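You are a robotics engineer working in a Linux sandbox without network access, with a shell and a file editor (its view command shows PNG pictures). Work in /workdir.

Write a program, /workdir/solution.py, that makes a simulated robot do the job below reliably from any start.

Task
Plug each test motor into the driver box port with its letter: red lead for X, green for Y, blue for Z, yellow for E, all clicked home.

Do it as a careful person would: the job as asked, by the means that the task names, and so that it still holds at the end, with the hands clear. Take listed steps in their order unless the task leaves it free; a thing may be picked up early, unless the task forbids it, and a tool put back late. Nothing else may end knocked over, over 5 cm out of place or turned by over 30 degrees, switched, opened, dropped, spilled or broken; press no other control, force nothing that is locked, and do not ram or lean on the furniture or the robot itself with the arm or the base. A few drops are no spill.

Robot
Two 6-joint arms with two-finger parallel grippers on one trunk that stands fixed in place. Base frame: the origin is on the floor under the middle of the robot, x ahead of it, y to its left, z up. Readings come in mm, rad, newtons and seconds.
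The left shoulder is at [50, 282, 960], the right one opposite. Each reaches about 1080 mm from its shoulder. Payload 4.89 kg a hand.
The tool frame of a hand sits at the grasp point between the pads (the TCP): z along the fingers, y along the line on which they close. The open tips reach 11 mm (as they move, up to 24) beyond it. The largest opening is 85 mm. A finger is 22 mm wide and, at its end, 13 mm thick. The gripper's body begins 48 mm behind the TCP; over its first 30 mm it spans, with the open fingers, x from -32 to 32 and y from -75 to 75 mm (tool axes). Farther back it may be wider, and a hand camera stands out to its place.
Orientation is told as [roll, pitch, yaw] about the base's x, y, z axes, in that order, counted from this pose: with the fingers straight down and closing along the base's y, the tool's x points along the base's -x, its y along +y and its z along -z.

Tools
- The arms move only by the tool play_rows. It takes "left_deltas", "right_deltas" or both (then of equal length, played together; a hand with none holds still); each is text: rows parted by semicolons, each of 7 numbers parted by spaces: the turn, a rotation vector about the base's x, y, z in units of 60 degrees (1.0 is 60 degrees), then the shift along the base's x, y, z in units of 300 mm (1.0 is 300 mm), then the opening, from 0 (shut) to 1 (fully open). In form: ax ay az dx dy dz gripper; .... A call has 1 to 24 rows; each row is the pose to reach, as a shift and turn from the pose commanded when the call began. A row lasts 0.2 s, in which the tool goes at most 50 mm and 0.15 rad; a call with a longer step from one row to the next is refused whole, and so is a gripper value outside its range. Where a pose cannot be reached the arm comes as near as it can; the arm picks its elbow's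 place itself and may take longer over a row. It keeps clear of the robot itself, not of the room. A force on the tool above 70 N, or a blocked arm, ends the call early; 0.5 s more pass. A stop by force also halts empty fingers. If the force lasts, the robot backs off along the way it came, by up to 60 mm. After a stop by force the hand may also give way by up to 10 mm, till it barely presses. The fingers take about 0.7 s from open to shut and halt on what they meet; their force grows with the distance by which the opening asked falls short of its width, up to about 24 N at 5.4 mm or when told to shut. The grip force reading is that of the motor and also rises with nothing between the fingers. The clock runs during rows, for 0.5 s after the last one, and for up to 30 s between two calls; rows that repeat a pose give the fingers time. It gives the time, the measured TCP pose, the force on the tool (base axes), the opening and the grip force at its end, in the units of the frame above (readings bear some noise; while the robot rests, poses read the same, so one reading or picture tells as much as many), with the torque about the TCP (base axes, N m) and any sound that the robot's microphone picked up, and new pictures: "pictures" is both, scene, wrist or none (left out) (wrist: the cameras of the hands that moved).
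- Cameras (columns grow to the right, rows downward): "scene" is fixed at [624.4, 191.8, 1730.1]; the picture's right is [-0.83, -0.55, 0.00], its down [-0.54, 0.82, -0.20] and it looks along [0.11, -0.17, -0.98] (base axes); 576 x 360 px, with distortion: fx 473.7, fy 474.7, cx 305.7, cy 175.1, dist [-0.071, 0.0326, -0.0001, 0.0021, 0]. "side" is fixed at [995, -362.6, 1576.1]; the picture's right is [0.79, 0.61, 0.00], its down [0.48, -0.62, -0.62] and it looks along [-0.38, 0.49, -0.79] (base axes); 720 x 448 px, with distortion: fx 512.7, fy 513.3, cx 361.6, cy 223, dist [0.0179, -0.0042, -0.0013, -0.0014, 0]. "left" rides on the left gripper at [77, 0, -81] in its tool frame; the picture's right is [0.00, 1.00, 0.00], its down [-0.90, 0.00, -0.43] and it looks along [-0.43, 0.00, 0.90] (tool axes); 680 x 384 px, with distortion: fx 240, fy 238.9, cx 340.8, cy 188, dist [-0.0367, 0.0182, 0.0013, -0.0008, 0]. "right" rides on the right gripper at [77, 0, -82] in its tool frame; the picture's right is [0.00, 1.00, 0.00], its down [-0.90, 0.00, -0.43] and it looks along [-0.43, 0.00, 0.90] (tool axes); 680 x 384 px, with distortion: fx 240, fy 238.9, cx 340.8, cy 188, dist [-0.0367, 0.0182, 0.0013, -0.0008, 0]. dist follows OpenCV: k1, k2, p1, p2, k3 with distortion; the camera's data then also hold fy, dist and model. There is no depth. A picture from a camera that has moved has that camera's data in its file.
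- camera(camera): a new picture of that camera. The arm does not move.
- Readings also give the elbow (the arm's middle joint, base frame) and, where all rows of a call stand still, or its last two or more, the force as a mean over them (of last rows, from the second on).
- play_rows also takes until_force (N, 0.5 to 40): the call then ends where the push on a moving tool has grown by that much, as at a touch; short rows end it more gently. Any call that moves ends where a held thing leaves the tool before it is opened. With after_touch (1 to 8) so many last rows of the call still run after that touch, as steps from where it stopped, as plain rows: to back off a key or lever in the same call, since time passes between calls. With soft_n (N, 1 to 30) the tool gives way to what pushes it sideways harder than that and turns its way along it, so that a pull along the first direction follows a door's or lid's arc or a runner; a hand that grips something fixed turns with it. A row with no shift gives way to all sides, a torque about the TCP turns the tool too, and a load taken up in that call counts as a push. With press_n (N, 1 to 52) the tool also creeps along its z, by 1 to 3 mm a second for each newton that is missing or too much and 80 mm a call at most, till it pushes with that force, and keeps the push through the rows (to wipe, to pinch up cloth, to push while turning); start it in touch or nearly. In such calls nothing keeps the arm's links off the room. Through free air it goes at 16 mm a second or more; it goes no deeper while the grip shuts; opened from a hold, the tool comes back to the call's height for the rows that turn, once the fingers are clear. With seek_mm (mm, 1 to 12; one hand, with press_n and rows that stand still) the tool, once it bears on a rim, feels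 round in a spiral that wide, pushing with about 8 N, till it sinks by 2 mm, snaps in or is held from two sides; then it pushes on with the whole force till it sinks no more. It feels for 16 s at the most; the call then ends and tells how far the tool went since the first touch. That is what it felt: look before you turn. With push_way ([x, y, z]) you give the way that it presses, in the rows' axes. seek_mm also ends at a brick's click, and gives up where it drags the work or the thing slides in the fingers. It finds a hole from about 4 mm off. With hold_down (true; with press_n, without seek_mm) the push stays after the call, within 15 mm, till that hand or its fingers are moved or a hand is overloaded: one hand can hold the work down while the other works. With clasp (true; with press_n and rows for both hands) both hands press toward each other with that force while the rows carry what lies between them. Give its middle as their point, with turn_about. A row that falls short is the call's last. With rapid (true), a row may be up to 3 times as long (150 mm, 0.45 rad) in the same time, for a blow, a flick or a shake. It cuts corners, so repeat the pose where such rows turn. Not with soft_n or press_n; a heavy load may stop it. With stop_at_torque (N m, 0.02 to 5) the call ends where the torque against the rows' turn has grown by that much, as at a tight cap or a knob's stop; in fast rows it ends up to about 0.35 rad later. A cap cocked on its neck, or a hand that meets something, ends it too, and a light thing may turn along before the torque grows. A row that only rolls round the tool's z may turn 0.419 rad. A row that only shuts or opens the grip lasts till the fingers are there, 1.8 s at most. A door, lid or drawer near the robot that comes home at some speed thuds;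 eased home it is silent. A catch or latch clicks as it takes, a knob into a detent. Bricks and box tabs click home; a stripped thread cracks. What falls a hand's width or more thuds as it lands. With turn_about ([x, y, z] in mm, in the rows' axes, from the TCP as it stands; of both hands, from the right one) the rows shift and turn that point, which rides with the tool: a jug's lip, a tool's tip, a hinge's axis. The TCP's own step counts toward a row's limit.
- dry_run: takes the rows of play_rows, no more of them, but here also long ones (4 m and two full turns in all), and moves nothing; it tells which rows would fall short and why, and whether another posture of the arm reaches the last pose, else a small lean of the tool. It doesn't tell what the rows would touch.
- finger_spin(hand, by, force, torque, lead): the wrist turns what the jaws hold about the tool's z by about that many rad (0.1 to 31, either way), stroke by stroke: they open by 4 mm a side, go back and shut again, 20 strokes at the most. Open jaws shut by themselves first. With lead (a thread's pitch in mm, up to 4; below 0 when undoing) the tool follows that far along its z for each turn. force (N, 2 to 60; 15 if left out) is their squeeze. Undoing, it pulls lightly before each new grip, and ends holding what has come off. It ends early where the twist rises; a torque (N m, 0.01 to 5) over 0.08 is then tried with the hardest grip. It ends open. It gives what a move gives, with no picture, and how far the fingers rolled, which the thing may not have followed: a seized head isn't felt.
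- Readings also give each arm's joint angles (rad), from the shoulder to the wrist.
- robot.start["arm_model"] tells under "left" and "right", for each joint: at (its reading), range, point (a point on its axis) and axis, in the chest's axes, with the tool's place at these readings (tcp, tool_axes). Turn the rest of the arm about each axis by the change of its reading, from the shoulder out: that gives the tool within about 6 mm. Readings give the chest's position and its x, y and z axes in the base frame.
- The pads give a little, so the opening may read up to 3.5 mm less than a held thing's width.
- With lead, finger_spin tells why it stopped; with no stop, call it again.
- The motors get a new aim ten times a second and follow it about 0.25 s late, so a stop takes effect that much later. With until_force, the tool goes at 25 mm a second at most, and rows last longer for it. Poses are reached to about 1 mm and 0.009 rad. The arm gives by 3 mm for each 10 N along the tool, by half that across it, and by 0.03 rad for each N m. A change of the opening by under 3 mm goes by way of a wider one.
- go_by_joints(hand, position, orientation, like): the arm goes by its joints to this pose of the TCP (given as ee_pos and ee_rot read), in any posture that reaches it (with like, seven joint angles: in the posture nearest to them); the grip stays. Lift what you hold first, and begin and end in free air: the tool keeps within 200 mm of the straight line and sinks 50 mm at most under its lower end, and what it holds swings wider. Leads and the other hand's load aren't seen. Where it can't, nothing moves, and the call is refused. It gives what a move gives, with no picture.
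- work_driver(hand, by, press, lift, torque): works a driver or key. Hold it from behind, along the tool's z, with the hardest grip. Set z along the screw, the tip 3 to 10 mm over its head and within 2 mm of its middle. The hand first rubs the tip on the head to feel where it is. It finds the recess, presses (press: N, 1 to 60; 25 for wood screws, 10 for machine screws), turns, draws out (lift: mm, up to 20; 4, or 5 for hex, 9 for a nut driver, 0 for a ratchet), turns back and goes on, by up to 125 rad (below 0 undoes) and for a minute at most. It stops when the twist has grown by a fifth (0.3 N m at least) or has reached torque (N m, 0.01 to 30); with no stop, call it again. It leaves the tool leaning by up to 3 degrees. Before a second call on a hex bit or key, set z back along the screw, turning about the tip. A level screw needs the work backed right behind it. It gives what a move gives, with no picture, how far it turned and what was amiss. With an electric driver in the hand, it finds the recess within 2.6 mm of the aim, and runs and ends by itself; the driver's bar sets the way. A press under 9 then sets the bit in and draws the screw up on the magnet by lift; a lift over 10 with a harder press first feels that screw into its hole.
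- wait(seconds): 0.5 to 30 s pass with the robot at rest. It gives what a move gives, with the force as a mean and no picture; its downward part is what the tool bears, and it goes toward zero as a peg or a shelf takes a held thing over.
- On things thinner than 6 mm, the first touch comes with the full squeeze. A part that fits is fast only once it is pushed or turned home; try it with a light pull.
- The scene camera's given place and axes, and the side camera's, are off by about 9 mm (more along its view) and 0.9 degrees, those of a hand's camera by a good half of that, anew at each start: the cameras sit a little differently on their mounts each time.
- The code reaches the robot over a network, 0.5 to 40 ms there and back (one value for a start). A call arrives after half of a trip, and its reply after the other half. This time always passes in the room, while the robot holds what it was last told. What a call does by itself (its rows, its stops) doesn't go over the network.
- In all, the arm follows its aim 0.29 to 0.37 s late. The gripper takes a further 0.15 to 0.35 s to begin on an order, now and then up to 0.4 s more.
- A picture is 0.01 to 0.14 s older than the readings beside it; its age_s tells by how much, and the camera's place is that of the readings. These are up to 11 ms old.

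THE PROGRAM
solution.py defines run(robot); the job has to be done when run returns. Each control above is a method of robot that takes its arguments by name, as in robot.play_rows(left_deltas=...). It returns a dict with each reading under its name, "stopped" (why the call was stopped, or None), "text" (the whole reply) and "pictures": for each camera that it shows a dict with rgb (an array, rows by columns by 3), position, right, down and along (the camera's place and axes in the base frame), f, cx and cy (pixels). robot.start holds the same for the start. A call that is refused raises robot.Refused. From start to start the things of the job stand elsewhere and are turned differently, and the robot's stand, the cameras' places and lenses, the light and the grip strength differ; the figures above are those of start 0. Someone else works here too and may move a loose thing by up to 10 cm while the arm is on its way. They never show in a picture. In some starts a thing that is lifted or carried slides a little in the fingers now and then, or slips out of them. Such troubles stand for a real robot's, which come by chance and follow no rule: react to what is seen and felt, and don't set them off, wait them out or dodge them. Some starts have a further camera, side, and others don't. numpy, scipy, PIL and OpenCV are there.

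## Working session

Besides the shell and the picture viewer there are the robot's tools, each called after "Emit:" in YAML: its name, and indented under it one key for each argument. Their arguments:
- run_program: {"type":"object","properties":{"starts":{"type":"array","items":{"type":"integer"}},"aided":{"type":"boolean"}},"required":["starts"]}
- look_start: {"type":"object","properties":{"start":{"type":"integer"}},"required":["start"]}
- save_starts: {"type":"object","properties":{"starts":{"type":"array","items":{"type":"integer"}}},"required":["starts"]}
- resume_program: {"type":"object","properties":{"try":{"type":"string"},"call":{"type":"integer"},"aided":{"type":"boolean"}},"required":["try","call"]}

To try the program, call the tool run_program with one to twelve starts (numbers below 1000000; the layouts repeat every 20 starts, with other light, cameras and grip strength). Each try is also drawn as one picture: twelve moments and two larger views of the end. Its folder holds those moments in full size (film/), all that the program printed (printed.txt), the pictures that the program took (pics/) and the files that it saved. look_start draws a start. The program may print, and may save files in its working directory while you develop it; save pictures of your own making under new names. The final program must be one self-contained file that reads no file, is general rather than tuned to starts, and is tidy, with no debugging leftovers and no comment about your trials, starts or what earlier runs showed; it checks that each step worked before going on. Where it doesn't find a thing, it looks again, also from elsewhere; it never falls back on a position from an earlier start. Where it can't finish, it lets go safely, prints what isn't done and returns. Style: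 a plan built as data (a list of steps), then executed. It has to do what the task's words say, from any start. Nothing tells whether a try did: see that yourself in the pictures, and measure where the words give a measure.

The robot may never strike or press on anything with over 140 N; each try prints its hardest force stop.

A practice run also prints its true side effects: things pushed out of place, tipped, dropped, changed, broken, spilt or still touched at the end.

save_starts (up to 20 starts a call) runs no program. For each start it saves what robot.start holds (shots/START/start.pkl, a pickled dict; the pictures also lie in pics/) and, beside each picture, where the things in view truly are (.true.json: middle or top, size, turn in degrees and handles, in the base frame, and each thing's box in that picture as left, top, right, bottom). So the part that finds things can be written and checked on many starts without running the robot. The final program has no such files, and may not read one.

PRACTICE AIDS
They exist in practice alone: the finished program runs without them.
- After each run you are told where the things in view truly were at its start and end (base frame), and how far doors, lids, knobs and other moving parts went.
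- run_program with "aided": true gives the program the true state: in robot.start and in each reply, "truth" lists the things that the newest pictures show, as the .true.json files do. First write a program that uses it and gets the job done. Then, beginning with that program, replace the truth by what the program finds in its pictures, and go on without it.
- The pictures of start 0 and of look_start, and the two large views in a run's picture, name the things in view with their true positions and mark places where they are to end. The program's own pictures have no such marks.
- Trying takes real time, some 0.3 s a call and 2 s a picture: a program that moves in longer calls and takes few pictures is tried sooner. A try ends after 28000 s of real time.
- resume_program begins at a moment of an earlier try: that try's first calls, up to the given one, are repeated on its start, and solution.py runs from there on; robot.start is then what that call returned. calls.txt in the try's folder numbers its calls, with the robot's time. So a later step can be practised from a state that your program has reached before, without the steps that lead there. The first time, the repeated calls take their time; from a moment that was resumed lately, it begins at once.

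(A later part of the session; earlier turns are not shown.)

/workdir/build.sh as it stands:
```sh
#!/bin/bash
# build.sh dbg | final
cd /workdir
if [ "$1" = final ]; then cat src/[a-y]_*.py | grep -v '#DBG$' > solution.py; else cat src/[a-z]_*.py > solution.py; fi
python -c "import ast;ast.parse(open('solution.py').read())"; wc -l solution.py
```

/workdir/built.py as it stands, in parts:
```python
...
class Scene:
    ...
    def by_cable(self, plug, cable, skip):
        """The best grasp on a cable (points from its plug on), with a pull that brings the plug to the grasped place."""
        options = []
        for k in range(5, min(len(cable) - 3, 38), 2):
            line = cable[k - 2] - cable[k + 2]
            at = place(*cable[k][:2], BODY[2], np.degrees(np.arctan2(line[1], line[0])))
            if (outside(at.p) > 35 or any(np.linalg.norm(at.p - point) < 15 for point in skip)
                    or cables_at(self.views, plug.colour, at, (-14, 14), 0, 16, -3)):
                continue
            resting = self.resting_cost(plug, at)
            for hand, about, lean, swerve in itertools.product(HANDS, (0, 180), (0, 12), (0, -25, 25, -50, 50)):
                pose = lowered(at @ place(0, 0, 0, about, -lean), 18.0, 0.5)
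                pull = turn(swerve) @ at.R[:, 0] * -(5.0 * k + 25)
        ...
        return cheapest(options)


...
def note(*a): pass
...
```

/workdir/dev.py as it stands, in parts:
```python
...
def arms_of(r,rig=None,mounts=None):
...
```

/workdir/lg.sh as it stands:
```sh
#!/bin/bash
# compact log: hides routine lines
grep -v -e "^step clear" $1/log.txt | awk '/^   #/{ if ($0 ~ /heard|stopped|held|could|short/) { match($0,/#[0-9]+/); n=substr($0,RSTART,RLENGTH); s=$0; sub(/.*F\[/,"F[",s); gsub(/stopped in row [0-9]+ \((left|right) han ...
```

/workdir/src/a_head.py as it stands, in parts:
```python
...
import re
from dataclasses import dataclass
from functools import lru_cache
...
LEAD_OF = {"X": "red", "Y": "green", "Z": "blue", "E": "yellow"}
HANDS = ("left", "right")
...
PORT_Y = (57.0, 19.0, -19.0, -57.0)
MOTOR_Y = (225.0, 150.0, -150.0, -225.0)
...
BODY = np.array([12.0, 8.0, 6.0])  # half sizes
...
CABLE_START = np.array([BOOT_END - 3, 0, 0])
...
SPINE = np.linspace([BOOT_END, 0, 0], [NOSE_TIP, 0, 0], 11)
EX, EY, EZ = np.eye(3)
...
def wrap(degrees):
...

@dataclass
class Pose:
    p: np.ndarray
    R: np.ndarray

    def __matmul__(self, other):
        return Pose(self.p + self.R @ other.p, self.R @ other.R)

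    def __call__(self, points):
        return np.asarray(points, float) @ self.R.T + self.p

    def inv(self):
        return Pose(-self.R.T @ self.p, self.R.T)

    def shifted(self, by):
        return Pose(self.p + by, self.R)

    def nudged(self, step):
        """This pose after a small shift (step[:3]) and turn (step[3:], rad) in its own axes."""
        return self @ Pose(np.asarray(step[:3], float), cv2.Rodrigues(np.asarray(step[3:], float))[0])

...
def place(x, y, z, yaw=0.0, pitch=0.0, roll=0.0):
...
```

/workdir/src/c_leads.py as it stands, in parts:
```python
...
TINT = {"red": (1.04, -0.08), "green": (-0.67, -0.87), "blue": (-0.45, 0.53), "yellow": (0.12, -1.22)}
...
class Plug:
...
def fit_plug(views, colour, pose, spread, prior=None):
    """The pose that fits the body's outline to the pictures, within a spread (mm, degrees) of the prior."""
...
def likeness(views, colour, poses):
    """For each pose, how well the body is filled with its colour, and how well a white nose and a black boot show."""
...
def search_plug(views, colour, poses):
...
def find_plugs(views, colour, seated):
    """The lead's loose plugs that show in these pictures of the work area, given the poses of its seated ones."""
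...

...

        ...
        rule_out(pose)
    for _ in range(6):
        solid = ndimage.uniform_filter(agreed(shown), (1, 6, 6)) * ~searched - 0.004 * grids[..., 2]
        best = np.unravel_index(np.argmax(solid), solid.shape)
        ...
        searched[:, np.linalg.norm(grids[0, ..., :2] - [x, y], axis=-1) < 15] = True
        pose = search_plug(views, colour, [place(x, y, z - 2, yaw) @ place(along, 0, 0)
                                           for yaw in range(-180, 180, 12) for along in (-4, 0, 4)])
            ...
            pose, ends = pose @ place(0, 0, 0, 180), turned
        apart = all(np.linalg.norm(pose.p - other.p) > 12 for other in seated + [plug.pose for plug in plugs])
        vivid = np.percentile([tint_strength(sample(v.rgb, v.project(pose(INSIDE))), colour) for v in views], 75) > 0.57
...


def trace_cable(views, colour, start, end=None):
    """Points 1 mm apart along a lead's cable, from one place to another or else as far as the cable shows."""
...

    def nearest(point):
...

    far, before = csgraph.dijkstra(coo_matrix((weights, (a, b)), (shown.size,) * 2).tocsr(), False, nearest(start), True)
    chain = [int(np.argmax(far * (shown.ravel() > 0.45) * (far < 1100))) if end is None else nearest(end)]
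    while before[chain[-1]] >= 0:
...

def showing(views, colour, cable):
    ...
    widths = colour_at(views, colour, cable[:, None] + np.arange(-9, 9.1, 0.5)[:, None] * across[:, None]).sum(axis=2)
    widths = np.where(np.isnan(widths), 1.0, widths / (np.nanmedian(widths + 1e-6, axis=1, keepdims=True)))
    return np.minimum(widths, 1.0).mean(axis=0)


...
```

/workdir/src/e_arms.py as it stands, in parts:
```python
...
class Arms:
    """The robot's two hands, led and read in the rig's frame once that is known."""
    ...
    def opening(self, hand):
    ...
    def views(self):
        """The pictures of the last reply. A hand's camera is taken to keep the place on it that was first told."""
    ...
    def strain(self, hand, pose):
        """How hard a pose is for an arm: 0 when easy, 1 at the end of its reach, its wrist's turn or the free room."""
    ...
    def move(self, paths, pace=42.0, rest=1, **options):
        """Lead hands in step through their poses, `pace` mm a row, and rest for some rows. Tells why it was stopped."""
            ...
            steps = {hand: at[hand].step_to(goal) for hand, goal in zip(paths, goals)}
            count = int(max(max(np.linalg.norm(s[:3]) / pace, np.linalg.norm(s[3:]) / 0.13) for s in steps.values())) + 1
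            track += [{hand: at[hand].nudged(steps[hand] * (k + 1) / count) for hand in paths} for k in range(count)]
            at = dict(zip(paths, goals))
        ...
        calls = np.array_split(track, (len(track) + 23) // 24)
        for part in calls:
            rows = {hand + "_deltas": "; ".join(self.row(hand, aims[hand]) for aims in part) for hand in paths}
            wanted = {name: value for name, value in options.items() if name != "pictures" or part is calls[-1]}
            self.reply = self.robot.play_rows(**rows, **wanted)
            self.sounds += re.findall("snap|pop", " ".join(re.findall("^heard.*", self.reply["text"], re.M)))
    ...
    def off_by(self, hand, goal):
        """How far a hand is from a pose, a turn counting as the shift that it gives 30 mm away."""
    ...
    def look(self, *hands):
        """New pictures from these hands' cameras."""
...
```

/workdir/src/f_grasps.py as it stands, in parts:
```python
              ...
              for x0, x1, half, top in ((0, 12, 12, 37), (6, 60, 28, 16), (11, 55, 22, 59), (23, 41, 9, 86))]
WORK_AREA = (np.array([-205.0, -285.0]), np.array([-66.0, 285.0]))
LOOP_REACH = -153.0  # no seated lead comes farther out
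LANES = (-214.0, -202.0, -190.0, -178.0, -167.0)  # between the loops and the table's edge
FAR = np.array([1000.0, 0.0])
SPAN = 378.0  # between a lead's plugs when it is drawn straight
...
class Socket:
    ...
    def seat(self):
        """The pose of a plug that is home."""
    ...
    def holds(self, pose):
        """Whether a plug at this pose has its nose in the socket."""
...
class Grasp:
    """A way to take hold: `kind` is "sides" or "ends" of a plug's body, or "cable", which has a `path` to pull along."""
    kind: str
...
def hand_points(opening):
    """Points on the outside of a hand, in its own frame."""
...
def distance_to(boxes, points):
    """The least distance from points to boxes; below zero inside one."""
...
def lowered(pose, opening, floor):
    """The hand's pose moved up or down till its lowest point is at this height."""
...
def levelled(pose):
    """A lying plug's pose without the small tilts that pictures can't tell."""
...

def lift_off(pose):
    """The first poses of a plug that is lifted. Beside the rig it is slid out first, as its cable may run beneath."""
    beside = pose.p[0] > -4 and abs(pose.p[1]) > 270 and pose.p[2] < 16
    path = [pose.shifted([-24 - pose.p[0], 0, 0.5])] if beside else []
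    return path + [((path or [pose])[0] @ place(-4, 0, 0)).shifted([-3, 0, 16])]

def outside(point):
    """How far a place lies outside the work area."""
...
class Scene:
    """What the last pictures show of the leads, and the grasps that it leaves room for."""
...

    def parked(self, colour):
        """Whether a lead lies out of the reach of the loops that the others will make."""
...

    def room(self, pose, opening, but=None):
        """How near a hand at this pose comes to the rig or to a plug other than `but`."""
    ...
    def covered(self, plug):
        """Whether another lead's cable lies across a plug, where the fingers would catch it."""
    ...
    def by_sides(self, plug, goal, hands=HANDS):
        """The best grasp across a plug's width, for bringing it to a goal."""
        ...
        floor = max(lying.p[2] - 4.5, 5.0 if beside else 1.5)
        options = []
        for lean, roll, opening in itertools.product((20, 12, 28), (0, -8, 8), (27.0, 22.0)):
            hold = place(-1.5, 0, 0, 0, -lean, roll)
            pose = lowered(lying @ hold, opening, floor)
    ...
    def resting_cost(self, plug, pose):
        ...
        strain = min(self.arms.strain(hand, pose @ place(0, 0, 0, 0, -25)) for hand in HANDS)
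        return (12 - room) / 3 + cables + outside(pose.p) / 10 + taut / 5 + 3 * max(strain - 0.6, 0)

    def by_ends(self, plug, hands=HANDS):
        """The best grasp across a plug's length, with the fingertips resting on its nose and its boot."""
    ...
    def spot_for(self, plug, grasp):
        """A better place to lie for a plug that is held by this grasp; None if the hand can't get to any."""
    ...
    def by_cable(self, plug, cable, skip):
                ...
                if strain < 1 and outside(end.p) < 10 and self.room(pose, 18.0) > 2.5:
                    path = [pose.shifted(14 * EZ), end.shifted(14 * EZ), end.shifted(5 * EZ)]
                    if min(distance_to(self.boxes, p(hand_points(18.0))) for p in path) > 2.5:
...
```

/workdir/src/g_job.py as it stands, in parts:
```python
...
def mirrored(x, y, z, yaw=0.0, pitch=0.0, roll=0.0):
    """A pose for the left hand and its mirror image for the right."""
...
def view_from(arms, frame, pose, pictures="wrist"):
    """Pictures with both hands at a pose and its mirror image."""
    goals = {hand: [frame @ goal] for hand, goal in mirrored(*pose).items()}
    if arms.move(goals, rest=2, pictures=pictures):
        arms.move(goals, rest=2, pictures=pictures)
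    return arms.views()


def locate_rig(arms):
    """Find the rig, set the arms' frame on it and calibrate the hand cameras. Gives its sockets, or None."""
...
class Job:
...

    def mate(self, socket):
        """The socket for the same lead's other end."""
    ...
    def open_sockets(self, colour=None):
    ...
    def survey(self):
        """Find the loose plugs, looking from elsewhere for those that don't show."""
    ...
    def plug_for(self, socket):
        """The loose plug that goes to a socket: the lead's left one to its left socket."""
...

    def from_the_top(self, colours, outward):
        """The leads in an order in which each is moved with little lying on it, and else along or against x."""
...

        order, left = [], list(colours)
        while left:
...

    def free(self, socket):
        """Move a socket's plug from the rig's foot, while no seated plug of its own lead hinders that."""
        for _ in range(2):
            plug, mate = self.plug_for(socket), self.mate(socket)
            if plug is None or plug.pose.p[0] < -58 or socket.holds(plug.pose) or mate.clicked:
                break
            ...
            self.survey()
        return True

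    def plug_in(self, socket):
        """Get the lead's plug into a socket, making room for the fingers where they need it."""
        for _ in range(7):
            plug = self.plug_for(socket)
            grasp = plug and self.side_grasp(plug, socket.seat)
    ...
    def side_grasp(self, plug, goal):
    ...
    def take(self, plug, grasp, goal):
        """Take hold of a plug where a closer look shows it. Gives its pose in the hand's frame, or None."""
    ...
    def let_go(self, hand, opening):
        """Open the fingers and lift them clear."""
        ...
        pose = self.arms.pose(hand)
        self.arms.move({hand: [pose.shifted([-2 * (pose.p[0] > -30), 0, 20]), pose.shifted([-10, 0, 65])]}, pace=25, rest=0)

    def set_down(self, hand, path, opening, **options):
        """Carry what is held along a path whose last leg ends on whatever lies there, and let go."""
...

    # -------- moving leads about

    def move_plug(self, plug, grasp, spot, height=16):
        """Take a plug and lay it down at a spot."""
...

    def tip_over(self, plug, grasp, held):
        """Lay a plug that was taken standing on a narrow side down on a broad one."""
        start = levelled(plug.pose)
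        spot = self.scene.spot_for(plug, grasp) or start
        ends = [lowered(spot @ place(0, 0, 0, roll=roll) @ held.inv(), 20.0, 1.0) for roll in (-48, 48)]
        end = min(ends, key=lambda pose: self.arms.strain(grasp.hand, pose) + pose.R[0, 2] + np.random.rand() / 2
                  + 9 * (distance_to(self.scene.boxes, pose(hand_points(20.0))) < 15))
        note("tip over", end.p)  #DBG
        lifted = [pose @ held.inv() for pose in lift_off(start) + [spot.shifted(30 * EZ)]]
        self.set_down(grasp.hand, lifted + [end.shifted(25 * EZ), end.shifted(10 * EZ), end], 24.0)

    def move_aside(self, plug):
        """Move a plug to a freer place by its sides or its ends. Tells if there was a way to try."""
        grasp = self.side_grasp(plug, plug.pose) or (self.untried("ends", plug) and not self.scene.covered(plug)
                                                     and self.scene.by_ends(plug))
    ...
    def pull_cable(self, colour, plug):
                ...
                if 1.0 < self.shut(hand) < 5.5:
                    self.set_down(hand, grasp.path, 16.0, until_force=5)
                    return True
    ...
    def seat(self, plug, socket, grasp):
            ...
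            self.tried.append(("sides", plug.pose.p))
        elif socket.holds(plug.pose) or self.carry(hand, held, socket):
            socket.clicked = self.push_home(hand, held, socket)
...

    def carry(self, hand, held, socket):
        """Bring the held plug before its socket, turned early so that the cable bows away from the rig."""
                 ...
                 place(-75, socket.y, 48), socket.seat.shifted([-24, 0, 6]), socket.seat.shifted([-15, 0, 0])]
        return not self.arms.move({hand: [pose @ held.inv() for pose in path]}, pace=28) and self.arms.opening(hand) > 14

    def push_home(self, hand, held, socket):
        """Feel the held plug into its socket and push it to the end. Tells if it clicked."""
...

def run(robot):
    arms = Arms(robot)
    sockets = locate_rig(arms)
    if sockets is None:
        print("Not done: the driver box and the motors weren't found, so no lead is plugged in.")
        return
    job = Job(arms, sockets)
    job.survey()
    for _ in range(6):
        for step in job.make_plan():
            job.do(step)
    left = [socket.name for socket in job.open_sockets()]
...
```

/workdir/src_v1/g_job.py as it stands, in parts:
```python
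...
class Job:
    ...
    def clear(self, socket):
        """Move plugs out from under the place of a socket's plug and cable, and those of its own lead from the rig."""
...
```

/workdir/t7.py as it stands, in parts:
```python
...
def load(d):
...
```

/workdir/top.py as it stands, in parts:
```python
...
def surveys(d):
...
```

View /workdir/v/a.png

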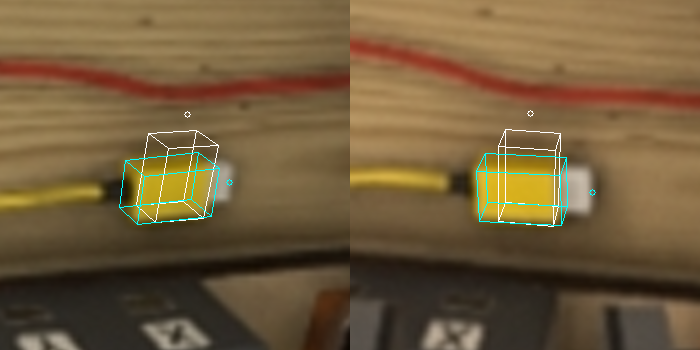

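```bash
cd /workdir && cp -r src src_v2 && python - <<'E'
import re
def sub(f,a,b,n=1):
    s=open(f).read(); assert s.count(a)>=1,(f,a); assert n!=1 or s.count(a)==1,(f,a,s.count(a)); open(f,'w').write(s.replace(a,b))
def between(f,a,b,new):
    s=open(f).read(); i=s.index(a); j=s.index(b,i); open(f,'w').write(s[:i]+new+s[j:])
C='src/c_leads.py'; F='src/f_grasps.py'; G='src/g_job.py'; A='src/e_arms.py'
between(C,'        pose = search_plug(views, colour, [place(x, y, z - 2, yaw)','        apart = all(','''        pose = search_plug(views, colour, [place(x + dx, y + dy, z - 2, yaw) for yaw in range(-180, 180, 12)
                                           for dx, dy in itertools.product((-4, 0, 4), repeat=2)])
        fits = [fit_plug(views, colour, pose @ place(0, 0, 0, yaw), (6, 6, 4, 3, 4, 20)) for yaw in (0, 90)]
        pose = search_plug(views, colour, [fit @ place(0, 0, 0, yaw) for fit in fits for yaw in (0, 180)])
        (fill,), (ends,) = likeness(views, colour, [pose])
''')
sub(C,'''    widths = np.where(np.isnan(widths), 1.0, widths / (np.nanmedian(widths + 1e-6, axis=1, keepdims=True)))
    return np.minimum(widths, 1.0).mean(axis=0)
''','''    usual = np.array([[np.nanmedian(np.r_[row, 1.0]) + 1e-6] for row in widths])
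    return np.fmin(widths / usual, 1.0).mean(axis=0)
''')
sub(C,'''    far, before = csgraph.dijkstra(coo_matrix((weights, (a, b)), (shown.size,) * 2).tocsr(), False, nearest(start), True)
''','''    graph = coo_matrix((weights, (a, b)), (shown.size,) * 2).tocsr()
    far, before = csgraph.dijkstra(graph, directed=False, indices=nearest(start), return_predecessors=True)
''')
between(F,'WORK_AREA = (','\n\n@dataclass\nclass Socket','''WORK_AREA = (np.array([-205.0, -285.0]), np.array([-66.0, 315.0]))
LOOP_REACH = -149.0  # no seated lead comes farther out
LANES = (-205.0, -195.0, -186.0, -176.0, -167.0)  # between the loops and the table's edge
BRINK = -218.0  # a plug farther out might fall off the table
SPAN = 378.0  # between a lead's plugs when it is drawn straight
FAR = np.array([1000.0, 0.0])
''')
between(F,'    def parked(self, colour):','    def room(self','''    def twin(self, plug):
        """The plug at the other end of a plug's lead, if that one is loose too."""
        return next((other for other in self.plugs(plug.colour) if other is not plug), None)

    def at_brink(self, plug):
        """Whether a loose lead's plug is about to fall off the table, or will be when its cable springs straight."""
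        twin = self.twin(plug)
        spring = max(SPAN - 15 - np.linalg.norm(twin.pose.p - plug.pose.p), 0) if twin else 0
        return bool(twin and min(plug.pose.p[0], plug.pose([spring, 0, 0])[0]) < BRINK)

    def hanging(self, colour):
        """Whether a lead's cable goes over the table's edge with no plug in sight at that end."""
        ends = self.ends(colour)
        return len(ends) == 1 and trace_cable(self.views, colour, ends[0](CABLE_START))[:, 0].min(initial=0) < BRINK - 8

    def parked(self, colour):
        """Whether a lead lies out of the reach of the loops that the others will make."""
        return colour in self.lines and all(x < LOOP_REACH or abs(y) > 260 for x, y in self.lines[colour])

    def tangle(self, colour, others):
        """How much moving a lead would stir the others: those lying on it count, most if its plugs pass over them."""
        over = [self.lines[other].T for other in others if (colour, other) in self.under]
        passed = [((abs(y - plug.pose.p[1]) < 30) & (x < plug.pose.p[0])).any()
                  for x, y in over for plug in self.plugs(colour)]
        return len(over) + 2 * sum(passed) + 2 * sum(self.covered(plug) for plug in self.plugs(colour))

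    def lane_for(self, plug):
        """The cost of laying a lead along the table's edge, beginning with this plug, and the plug's place for that.

        The lead is swung about its other plug or drawn along; if it were pushed, that plug would be shoved away.
        """
        here, there = plug.pose.p[:2], self.twin(plug).pose.p[:2]
        way = np.copysign(1, here[1] - there[1])
        others = [other for other in self.lines if other != plug.colour]
        near = [self.lines[other] for other in others if not self.parked(other)]
        cables, waiting = np.vstack([self.lines[other] for other in others] + [FAR]), np.vstack(near + [FAR])
        bodies = np.vstack([other.pose(SPINE)[:, :2] for other in self.loose if other.colour != plug.colour] + [FAR])
        lane = LANES[-1] - 19 * max(len(near) - 1, 0)

        def across(start, x, length):
            return np.array([x, start[1] + np.sign(length) * np.sqrt(length ** 2 - (x - start[0]) ** 2)])

        def move_cost(start, end):
            spine = place(*end, 0, 90)(SPINE)[:, :2]
            return (2.5 + np.linalg.norm(end - start) / 150 + outside(end) / 3 + max(LANES[1] - end[0], 0) / 10
                    + max(26 - cdist(spine, cables).min(), 0) / 6 + max(36 - cdist(spine, bodies).min(), 0) / 2)

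        def chord_cost(a, b):
            chord = np.linspace(a, b, 96)
            return (abs(chord[:, 0].mean() - lane) / 25 + (cdist(chord, cables).min(axis=1) < 10).sum() / 25
                    + 2 * (cdist(chord, waiting).min() < 5) + 3 * (cdist(chord, bodies).min() < 14))

        options = []
        for x, pull in itertools.product(LANES, range(0, 151, 15)):
            spot = across(there, x, way * (SPAN + pull))
            drawn = there + (spot - there) * pull / (SPAN + pull)
            ends = [across(spot, other_x, -way * SPAN) for other_x in LANES]
            rest = [move_cost(drawn, end) + chord_cost(spot, end) for end in ends]
            if BRINK + 4 < drawn[0] < LOOP_REACH - 9:
                rest.append(chord_cost(spot, drawn) + (move_cost(drawn, drawn) - 2.5 if pull else 0))
            options.append((move_cost(here, spot) + pull / 80 + min(rest), spot))
        cost, spot = min(options, key=lambda option: option[0])
        return cost, place(*spot, BODY[2], np.degrees(np.arctan2(*(spot - there)[::-1])))

''')
sub(F,'''        return (12 - room) / 3 + cables + outside(pose.p) / 10 + taut / 5 + 3 * max(strain - 0.6, 0)
''','''        twin = self.twin(plug)
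        before, after = (np.linalg.norm(p.p - twin.pose.p) if twin else 0 for p in (plug.pose, pose))
        shove = max(before - after, 0)
        return (12 - room) / 3 + cables + outside(pose.p) / 10 + taut / 5 + shove / 12 + 3 * max(strain - 0.6, 0)
''')
sub(F,'''        options = []
        for k in range(5, min(len(cable) - 3, 38), 2):
''','''        options, twin = [], self.twin(plug)
        for k in range(5, min(len(cable) - 3, 38), 2):
            if twin and twin.pose([5.0 * k + 25, 0, 0])[0] < LANES[1]:
                break
''')
sub(F,'''    """A way to take hold: `kind` is "sides" or "ends" of a plug's body, or "cable", which has a `path` to pull along."""''',
'''    """A way to take hold: `kind` is "sides" or "ends" of a plug, or "cable", which has a `path` to pull along."""''')
sub(A,'''            count = int(max(max(np.linalg.norm(s[:3]) / pace, np.linalg.norm(s[3:]) / 0.13) for s in steps.values())) + 1
''','''            count = 1 + int(np.max([np.linalg.norm(s.reshape(2, 3), axis=1) / [pace, 0.13] for s in steps.values()]))
''')
between(G,'@dataclass\nclass Step:','    def mate(self','''@dataclass
class Step:
    """One step of the plan.

    "save" moves a lead's plug back from the table's edge, "park" lays a lead out of the way, "free" makes room for
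    the fingers at a socket's plug and "plug" clicks that plug home.
    """
    action: str
    colour: str
    socket: Socket = None


class Job:
    def __init__(self, arms, sockets):
        self.arms, self.sockets = arms, sockets
        self.scene = None
        self.tried = []
        self.begun, self.failed = Counter(), Counter()

''')
sub('src/a_head.py','from dataclasses','from collections import Counter\nfrom dataclasses')
between(G,'    def from_the_top(self','    def free(self','''    def from_the_top(self, colours, action):
        """The leads in an order in which each is moved with little lying on it.

        Among equals, parking begins with the lead that is farthest from the rig and plugging with the nearest.
        """
        def rank(colour):
            x = np.mean([plug.pose.p[0] for plug in self.scene.plugs(colour)] or [0])
            hidden = len(self.scene.ends(colour)) < 2
            return (self.scene.tangle(colour, left) + 4 * (hidden + self.failed[action, colour])
                    + (x if action == "park" else -x) / 300)

        order, left = [], list(colours)
        while left:
            order.append(min(left, key=rank))
            left.remove(order[-1])
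        return order

    def waiting(self, ends):
        """The leads that have so many ends still to be plugged in and haven't been given up."""
        return [colour for colour in TINT if len(self.open_sockets(colour)) == ends
                and self.failed["plug", colour] < 3 and self.begun["plug", colour] < 9]

    def to_save(self):
        """The leads that might fall off the table."""
        return [colour for colour in self.waiting(2) if self.begun["save", colour] < 3
                and any(map(self.scene.at_brink, self.scene.plugs(colour)))]

    def to_park(self):
        """The leads to be laid aside, all but the lowest near the rig, since a seated lead's loop would trap them."""
        near = self.from_the_top([colour for colour in self.waiting(2) if not self.scene.parked(colour)], "park")
        return [colour for colour in near[:-1] if colour in self.scene.lines and self.begun["park", colour] < 3]

    def make_plan(self):
        """The steps that can be foreseen from the last survey."""
        def end_rank(socket):
            plug, other = self.plug_for(socket), self.plug_for(self.mate(socket))
            grasp = plug and self.side_grasp(plug, socket.seat)
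            reach = np.linalg.norm(other.pose.p - socket.seat.p) if other else 300
            return (grasp.cost if grasp else 10) + max(reach - 330, 0) / 25 + max(260 - reach, 0) / 100

        if self.to_save():
            return [Step("save", colour) for colour in self.to_save()]
        urgent = self.waiting(1) + [colour for colour in self.waiting(2) if self.scene.hanging(colour)]
        urgent = [colour for colour in urgent if not self.failed["plug", colour]]
        if self.to_park() and not urgent:
            return [Step("park", colour) for colour in self.to_park()]
        rest = [colour for colour in self.waiting(1) + self.waiting(2) if colour not in urgent]
        near = [colour for colour in rest if not self.scene.parked(colour) and self.failed["plug", colour] < 2]
        far = [colour for colour in rest if colour not in near]
        plan = []
        for colour in urgent + self.from_the_top(near, "plug") + self.from_the_top(far, "plug"):
            ends = sorted(self.open_sockets(colour), key=end_rank)
            plan += [Step(action, colour, socket) for action in ("free", "plug") for socket in ends]
        return plan

    def do(self, step):
        """Carry out a step; tells if the plan still holds after it."""
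        note("step", step.action, step.colour, step.socket and step.socket.name)  #DBG
        self.begun[step.action, step.colour] += 1
        done = {"save": self.save, "park": self.park, "free": self.free, "plug": self.plug_in}[step.action](step)
        if not done:
            self.failed[step.action, step.colour] += 1
            self.tried.clear()
        lead_finished = not self.open_sockets(step.colour)
        return done and not self.to_save() and not (lead_finished and (self.to_park() or self.waiting(1)))

    # -------- the steps

    def save(self, step):
        """Lay a plug that might fall off the table farther in."""
        for plug in filter(self.scene.at_brink, self.scene.plugs(step.colour)):
            spot = self.scene.lane_for(plug)[1]
            grasp = self.scene.by_sides(plug, spot) or self.scene.by_ends(plug)
            if grasp:
                self.move_plug(plug, grasp, spot)
                self.survey()
                break
        return not any(map(self.scene.at_brink, self.scene.plugs(step.colour)))

    def park(self, step):
        """Lay a lead along the table's edge; at first go, the plug that is harder to take goes first."""
        def rank(move):
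            cost, _, grasp, _ = move
            return cost + (grasp.cost if grasp else 5) * (1 if self.failed["park", step.colour] else -0.7)

        for _ in range(5):
            plugs, moves = self.scene.plugs(step.colour), []
            if len(plugs) < 2 or self.scene.parked(step.colour):
                break
            for plug in [plug for plug in plugs if not BRINK < plug.pose.p[0] < LOOP_REACH - 9] or plugs:
                cost, spot = self.scene.lane_for(plug)
                moves.append((cost, plug, self.side_grasp(plug, spot), spot))
            _, plug, grasp, spot = min(moves, key=rank)
            if grasp:
                self.move_plug(plug, grasp, spot, height=75)
            elif not self.move_aside(plug):
                break
            self.survey()
            if self.to_save():
                break
        return self.scene.parked(step.colour)

''')
sub(G,'''    def free(self, socket):
        """Move a socket's plug from the rig's foot, while no seated plug of its own lead hinders that."""
        for _ in range(2):
            plug, mate = self.plug_for(socket), self.mate(socket)
''','''    def free(self, step):
        """Move a socket's plug from the rig's foot, while no seated plug of its own lead hinders that."""
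        socket, mate = step.socket, self.mate(step.socket)
        for _ in range(2):
            plug = self.plug_for(socket)
''')
sub(G,'''    def plug_in(self, socket):
        """Get the lead's plug into a socket, making room for the fingers where they need it."""
        for _ in range(7):
''','''    def plug_in(self, step):
        """Get the lead's plug into a socket, making room for the fingers where they need it."""
        socket = step.socket
        for _ in range(6):
''')
sub(G,'''                return True
        self.tried.clear()
        return False
''','''                break
        return socket.clicked
''')
sub(G,'''        self.arms.move({hand: [pose.shifted([-2 * (pose.p[0] > -30), 0, 20]), pose.shifted([-10, 0, 65])]}, pace=25, rest=0)
''','''        path = [pose.shifted([-2 * (pose.p[0] > -30), 0, 20]), pose.shifted([-10, 0, 65])]
        self.arms.move({hand: path}, pace=25, rest=0)
''')
between(G,'    def move_plug(self','    def tip_over(','''    def guard(self, plug, path):
        """Options for carrying a plug along a path: it feels for a snag where that is likely."""
        twin = self.scene.twin(plug)
        tows = twin and max(np.linalg.norm(pose(CABLE_START) - twin.pose(CABLE_START)) for pose in path) > TAUT
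        return {"until_force": 8} if tows or beside_rig(plug.pose) else {}

    def move_plug(self, plug, grasp, spot, height=16):
        """Take a plug and lay it down at a spot, in an arc about the lead's other plug."""
        held, twin = self.take(plug, grasp, spot), self.scene.twin(plug)
        if held:
            path, slack = lift_off(levelled(plug.pose)), place(-0.15 * height, 0, height)
            start = place(*path[-1].p[:2], plug.pose.p[2], plug.pose.heading)
            middle = place(*(start.p + spot.p) / 2, start.heading + wrap(spot.heading - start.heading) / 2)
            if twin:
                first, radius, last = (np.linalg.norm(pose.p - twin.pose.p) for pose in (start, middle, spot))
                middle = middle.shifted((middle.p - twin.pose.p) * ((first + last) / 2 / radius - 1))
            path += [start @ slack, middle @ slack, spot @ slack, spot.shifted(14 * EZ), spot]
            note("to", spot.p)  #DBG
            self.set_down(grasp.hand, [pose @ held.inv() for pose in path], 33.0 if grasp.kind == "ends" else 22.0,
                          **self.guard(plug, path))

''')
sub(F,'''def lift_off(pose):
    """The first poses of a plug that is lifted. Beside the rig it is slid out first, as its cable may run beneath."""
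    beside = pose.p[0] > -4 and abs(pose.p[1]) > 270 and pose.p[2] < 16
    path = [pose.shifted([-24 - pose.p[0], 0, 0.5])] if beside else []
''','''def beside_rig(pose):
    """Whether a plug lies past an end of the rig's board, so that its cable may run beneath that."""
    return pose.p[0] > -4 and abs(pose.p[1]) > 270 and pose.p[2] < 16


def lift_off(pose):
    """The first poses of a plug that is lifted; beside the rig it is slid out first."""
    path = [pose.shifted([-24 - pose.p[0], 0, 0.5])] if beside_rig(pose) else []
''')
sub(F,'FAR = np','TAUT = 345.0  # between the ends of a cable that draws its far plug along\nFAR = np')
sub(G,'self.carry(hand, held, socket):','self.carry(plug, hand, held, socket):')
sub(G,'def carry(self, hand, held, socket):','def carry(self, plug, hand, held, socket):')
sub(G,'''        return not self.arms.move({hand: [pose @ held.inv() for pose in path]}, pace=28) and self.arms.opening(hand) > 14
''','''        stopped = self.arms.move({hand: [pose @ held.inv() for pose in path]}, pace=28, **self.guard(plug, path))
        return not stopped and self.arms.opening(hand) > 14
''')
between(G,'    for _ in range(6):\n        for step in job.make_plan','    left = [','''    plan = job.make_plan()
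    while plan:
        for step in plan:
            if not job.do(step):
                break
        plan = job.make_plan()
''')
E
cat t18.py; sed -n '/def seat/,/def carry/p' src/g_job.py
```

```text
from top import *
ims=[]
for d in sorted(glob.glob('runs/009*')):
    n,V,r=surveys(d)[0]; rec,rig,m=load(d); a=arms_of(r,rig,m); a.robot.start=pickle.load(open('shots/0/start.pkl','rb'))
    S=[Socket(nm+' '+l,LEAD_OF[l],y) for nm,ls,ys in(('port','XYZE',PORT_Y),('motor','YEXZ',MOTOR_Y)) for l,y in zip(ls,ys)]
    j=Job(a,S); t=time.time(); j.scene=Scene(a,S,V,[p for c in TINT for p in find_plugs(V,c,[])]); plan=j.make_plan()
    print(d[-2:],len(j.scene.loose),sorted(x[0]+'<'+y[0] for x,y in j.scene.under),[s.action[:2]+s.colour[0] for s in plan],[(p.pose.p[:2].round(),s.p[:2].round(),bool(j.side_grasp(p,s))) for p,s in j.scene.lane_for(plan[0].colour)],round(time.time()-t,1))
    def seat(self, plug, socket, grasp):
        """Take a plug by its sides and click it into its socket; if that fails, lay it down."""
        arms, hand = self.arms, grasp.hand
        held = self.take(plug, grasp, socket.seat)
        if held is None:
            return
        squared = place(held.p[0], 0, held.p[2], 0, np.degrees(np.arcsin(-held.R[2, 0])))
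        held = self.in_hand(arms.look(hand)[0], plug.colour, squared)
        if held is None:
            self.tried.append(("sides", plug.pose.p))
        elif socket.holds(plug.pose) or self.carry(plug, hand, held, socket):
            socket.clicked = self.push_home(hand, held, socket)
            if not socket.clicked and arms.opening(hand) > 14:
                path = [arms.pose(hand).shifted(by) for by in ([-25, 0, 0], [-80, 0, 5], [-80, 0, -20])]
                return self.set_down(hand, path, 27.0)
        self.let_go(hand, 23.0)

    def carry(self, plug, hand, held, socket):
```

```bash
cd /workdir && cat > ed.py <<'E'
def sub(f,a,b,n=1):
    s=open(f).read(); assert s.count(a)>=1,(f,a); assert n!=1 or s.count(a)==1,(f,a,s.count(a)); open(f,'w').write(s.replace(a,b))
def between(f,a,b,new):
    s=open(f).read(); i=s.index(a); j=s.index(b,i) if b else len(s); open(f,'w').write(s[:i]+new+s[j:])
H='src/a_head.py'; B='src/b_rig.py'; C='src/c_leads.py'; F='src/f_grasps.py'; G='src/g_job.py'; A='src/e_arms.py'; Z='src/z_debug.py'
E
python - <<'E'
from ed import *
between(G,'    def set_down(self','    # -------- moving leads','''    def set_down(self, hand, opening, path=(), **options):
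        """Carry what is held along a path, lower it onto whatever lies at its end or where it stops, and let go."""
        arms = self.arms
        arrived = bool(path) and not arms.move({hand: path}, pace=22, **options)
        if arms.opening(hand) > 1:
            below = lowered(path[-1] if arrived else arms.pose(hand), arms.opening(hand), 1.0)
            arms.move({hand: [below]}, pace=3, rest=0, until_force=2)
        self.let_go(hand, opening)

''')
sub(G,'spot @ slack, spot.shifted(14 * EZ), spot]','spot @ slack, spot.shifted(14 * EZ)]')
sub(G,'''self.set_down(grasp.hand, [pose @ held.inv() for pose in path], 33.0 if grasp.kind == "ends" else 22.0,''',
'''self.set_down(grasp.hand, 33.0 if grasp.kind == "ends" else 22.0, [pose @ held.inv() for pose in path],''')
between(G,'    def tip_over(','    def move_aside(','''    def tip_over(self, plug, grasp, held):
        """Lay a plug that was taken standing on a narrow side down on a broad one, each time the other way round."""
        start = levelled(plug.pose)
        spot = self.scene.spot_for(plug, grasp) or start
        self.begun["tip", plug.colour] += 1
        way = (-1) ** self.begun["tip", plug.colour]
        ends = [lowered(spot @ place(0, 0, 0, roll=roll * way) @ held.inv(), 20.0, 1.0) for roll in (-48, 48)]
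        end = min(ends, key=lambda pose: self.arms.strain(grasp.hand, pose) + pose.R[0, 2] + (pose is ends[1]) / 2
                  + 9 * (distance_to(self.scene.boxes, pose(hand_points(20.0))) < 15))
        note("tip over", end.p)  #DBG
        lifted = [pose @ held.inv() for pose in lift_off(start) + [spot.shifted(30 * EZ)]]
        self.set_down(grasp.hand, 24.0, lifted + [end.shifted(25 * EZ), end.shifted(10 * EZ)])

''')
sub(G,'self.set_down(hand, grasp.path, 16.0, until_force=5)','self.set_down(hand, 16.0, grasp.path, until_force=5)')
sub(F,'path = [pose.shifted(14 * EZ), end.shifted(14 * EZ), end.shifted(5 * EZ)]','path = [pose.shifted(14 * EZ), end.shifted(14 * EZ)]')
between(G,'        if held is None:\n            self.tried.append(("sides"','    def carry(','''        if held is None:
            self.tried.append(("sides", plug.pose.p))
            self.let_go(hand, 23.0)
        elif not socket.holds(plug.pose) and not self.carry(plug, hand, held, socket):
            self.set_down(hand, 23.0)
        else:
            socket.clicked = self.push_home(hand, held, socket)
            if socket.clicked or arms.opening(hand) < 14:
                self.let_go(hand, 23.0)
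            else:
                self.set_down(hand, 27.0, [arms.pose(hand).shifted([x, 0, 0]) for x in (-25, -80)])

''')
sub(A,'''        for part in calls:
''','''        for part in calls:
            if any(self.off_by(hand, part[0][hand]) > 46 for hand in paths):
                return "the arm fell short"
''')
between(G,'    goals = {hand: [frame @ goal]','def locate_rig','''    goals = {hand: [frame @ goal] for hand, goal in mirrored(*pose).items()}
    if all(arms.move(goals, rest=2, pictures=pictures) for _ in range(2)):
        return arms.look(*HANDS)
    return arms.views()


''')
between(G,'        done = {"save"','        if not done:','''        try:
            done = {"save": self.save, "park": self.park, "free": self.free, "plug": self.plug_in}[step.action](step)
        except (self.arms.robot.Refused, ArithmeticError, LookupError, ValueError) as trouble:
            print(f"The step to {step.action} the {step.colour} lead broke off: {trouble}")
            import traceback; traceback.print_exc()  #DBG
            done = False
            self.release()
            self.survey()
''')
sub(G,'''    # -------- moving leads about
''','''    def release(self):
        """Set down whatever the hands hold."""
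        for hand in HANDS:
            if self.arms.grip[hand] == 0:
                self.set_down(hand, 27.0)

    # -------- moving leads about
''')
sub(G,'''    def do(self, step):''','''    def work(self):
        """Carry out the plan, and make a new one whenever it ends or no longer holds."""
        self.survey()
        plan = self.make_plan()
        while plan:
            for step in plan:
                if not self.do(step):
                    break
            plan = self.make_plan()

    def do(self, step):''')
between(G,'def run(robot):',None,'''def run(robot):
    arms = Arms(robot)
    sockets = locate_rig(arms)
    if sockets is None:
        print("Not done: the driver box and the motors weren't found, so no lead is plugged in.")
        return
    job = Job(arms, sockets)
    job.work()
    left = ", ".join(socket.name for socket in job.open_sockets())
    print(f"Not done: no plug is clicked home in {left}." if left else "All four leads are clicked home.")
''')
E
cat > t18.py <<'E'
from top import *
ims=[]
for d in sorted(glob.glob('runs/010*')):
    n,V,r=surveys(d)[1]; rec,rig,m=load(d); a=arms_of(r,rig,m); a.robot.start=pickle.load(open('shots/0/start.pkl','rb'))
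    S=[Socket(nm+' '+l,LEAD_OF[l],y) for nm,ls,ys in(('port','XYZE',PORT_Y),('motor','YEXZ',MOTOR_Y)) for l,y in zip(ls,ys)]
    j=Job(a,S); t=time.time(); j.scene=Scene(a,S,V,[p for c in TINT for p in find_plugs(V,c,[])]); t1=time.time(); plan=j.make_plan()
    print(d[-2:],len(j.scene.loose),sorted(x[0]+'<'+y[0] for x,y in j.scene.under),[s.action[:2]+s.colour[0] for s in plan],[(p.pose.p[:2].round(),round(float(c),1),s.p[:2].round(),bool(j.side_grasp(p,s))) for p in j.scene.plugs(plan[0].colour) for c,s in [j.scene.lane_for(p)]],round(t1-t,1),round(time.time()-t1,1))
E
python t18.py | sed 's/array//g'; ./build.sh dbg; awk 'length>120{print FILENAME": "FNR}' src/[a-y]*.py
```

```text
80 8 ['b<y'] ['par', 'pay'] [(([-64., 250.]), 7.1, ([-167.,  271.]), True), (([-162., -107.]), 8.8, ([-167., -145.]), True)] 3.0 0.4
81 8 ['b<g'] ['pag', 'pab', 'par'] [(([-154.,  268.]), 6.8, ([-176.,  292.]), True), (([-170.,  -86.]), 7.3, ([-195., -153.]), True)] 3.3 0.5
82 8 [] ['pab', 'pay'] [(([-137.,  138.]), 6.0, ([-186.,  294.]), True), (([-147., -233.]), 9.3, ([-205., -233.]), True)] 2.9 0.4
86 8 ['y<b'] ['pab', 'pay'] [(([-138.,   92.]), 8.3, ([-205.,  131.]), True), (([ -53., -264.]), 8.2, ([-167., -285.]), True)] 2.9 0.4
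87 8 ['r<y'] ['pab', 'pag', 'pay'] [(([-156.,  259.]), 6.2, ([-195.,  258.]), True), (([-109., -110.]), 4.6, ([-195., -147.]), True)] 3.1 0.5
88 8 ['g<r', 'g<y', 'r<y'] ['pab', 'pay', 'par'] [(([-125.,  109.]), 3.4, ([-195.,  123.]), True), (([-194., -255.]), 5.9, ([-195., -262.]), True)] 3.1 0.4
90 8 ['r<y'] ['pab', 'pay'] [(([-97., 273.]), 10.3, ([-176.,  276.]), True), (([-125.,  -98.]), 8.7, ([-195., -200.]), True)] 2.7 0.4
91 8 ['g<b', 'y<r'] ['pab', 'par'] [(([-187.,  258.]), 6.8, ([-176.,  270.]), True), (([-146., -107.]), 4.3, ([-205., -120.]), True)] 2.8 0.4
93 8 [] ['pab', 'par'] [(([-158.,  145.]), 6.6, ([-195.,  141.]), True), (([ -82., -219.]), 5.4, ([-195., -231.]), True)] 3.0 0.3
95 8 ['b<r', 'g<y'] ['par', 'pab', 'pay'] [(([-107.,  272.]), 6.6, ([-195.,  268.]), True), (([-108.,  -99.]), 6.6, ([-195.,  -96.]), True)] 3.2 0.5
96 8 ['b<r', 'g<b', 'r<y', 'y<g'] ['sag'] [(([-210.,    1.]), 7.2, ([-195.,   96.]), True), (([ -69., -292.]), 33.9, ([-167., -375.]), True)] 2.9 0.3
99 8 ['b<r', 'r<y'] ['pay', 'par'] [(([-47.,  94.]), 11.3, ([-205.,  167.]), True), (([  -9., -275.]), 20.6, ([-205., -282.]), False)] 2.8 0.3
1519 solution.py
src/f_grasps.py: 259
```

```bash
cd /workdir && python - <<'E'
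from ed import *
sub(F,'''        """The best grasp on a cable (points from its plug on), with a pull that brings the plug to the grasped place."""''','''        """The best grasp on a cable (points from its plug on), with a pull that brings the plug to that place."""''')
E
./build.sh dbg; awk 'length>120{print FILENAME": "FNR}' src/[a-y]*.py
cat > sm.sh <<'E'
#!/bin/bash
# one-line summary per try plus anomalies
for d in runs/$1_*; do echo "== ${d##*start}: $(grep -c '^survey' $d/log.txt) surveys, $(grep -c '^to ' $d/log.txt) moves, $(grep -c '^ aim' $d/log.txt) aims, $(grep -c '^ ends' $d/log.txt) ends, minx $(grep '^survey' $d/log.txt | grep -oE '\(-[0-9]+' | tr -d '(' | sort -n | head -1) | $(tail -1 $d/printed.txt)"; ./lg.sh $d | grep -E "MISMATCH|pop|thud|left the|^ cable|tip over|reach|limit|step save|None$" | grep -v "^step park" | cut -c1-130 | awk '!s[$0]++' | head -${2:-8}; done
E
chmod +x sm.sh
```

```text
1519 solution.py
```

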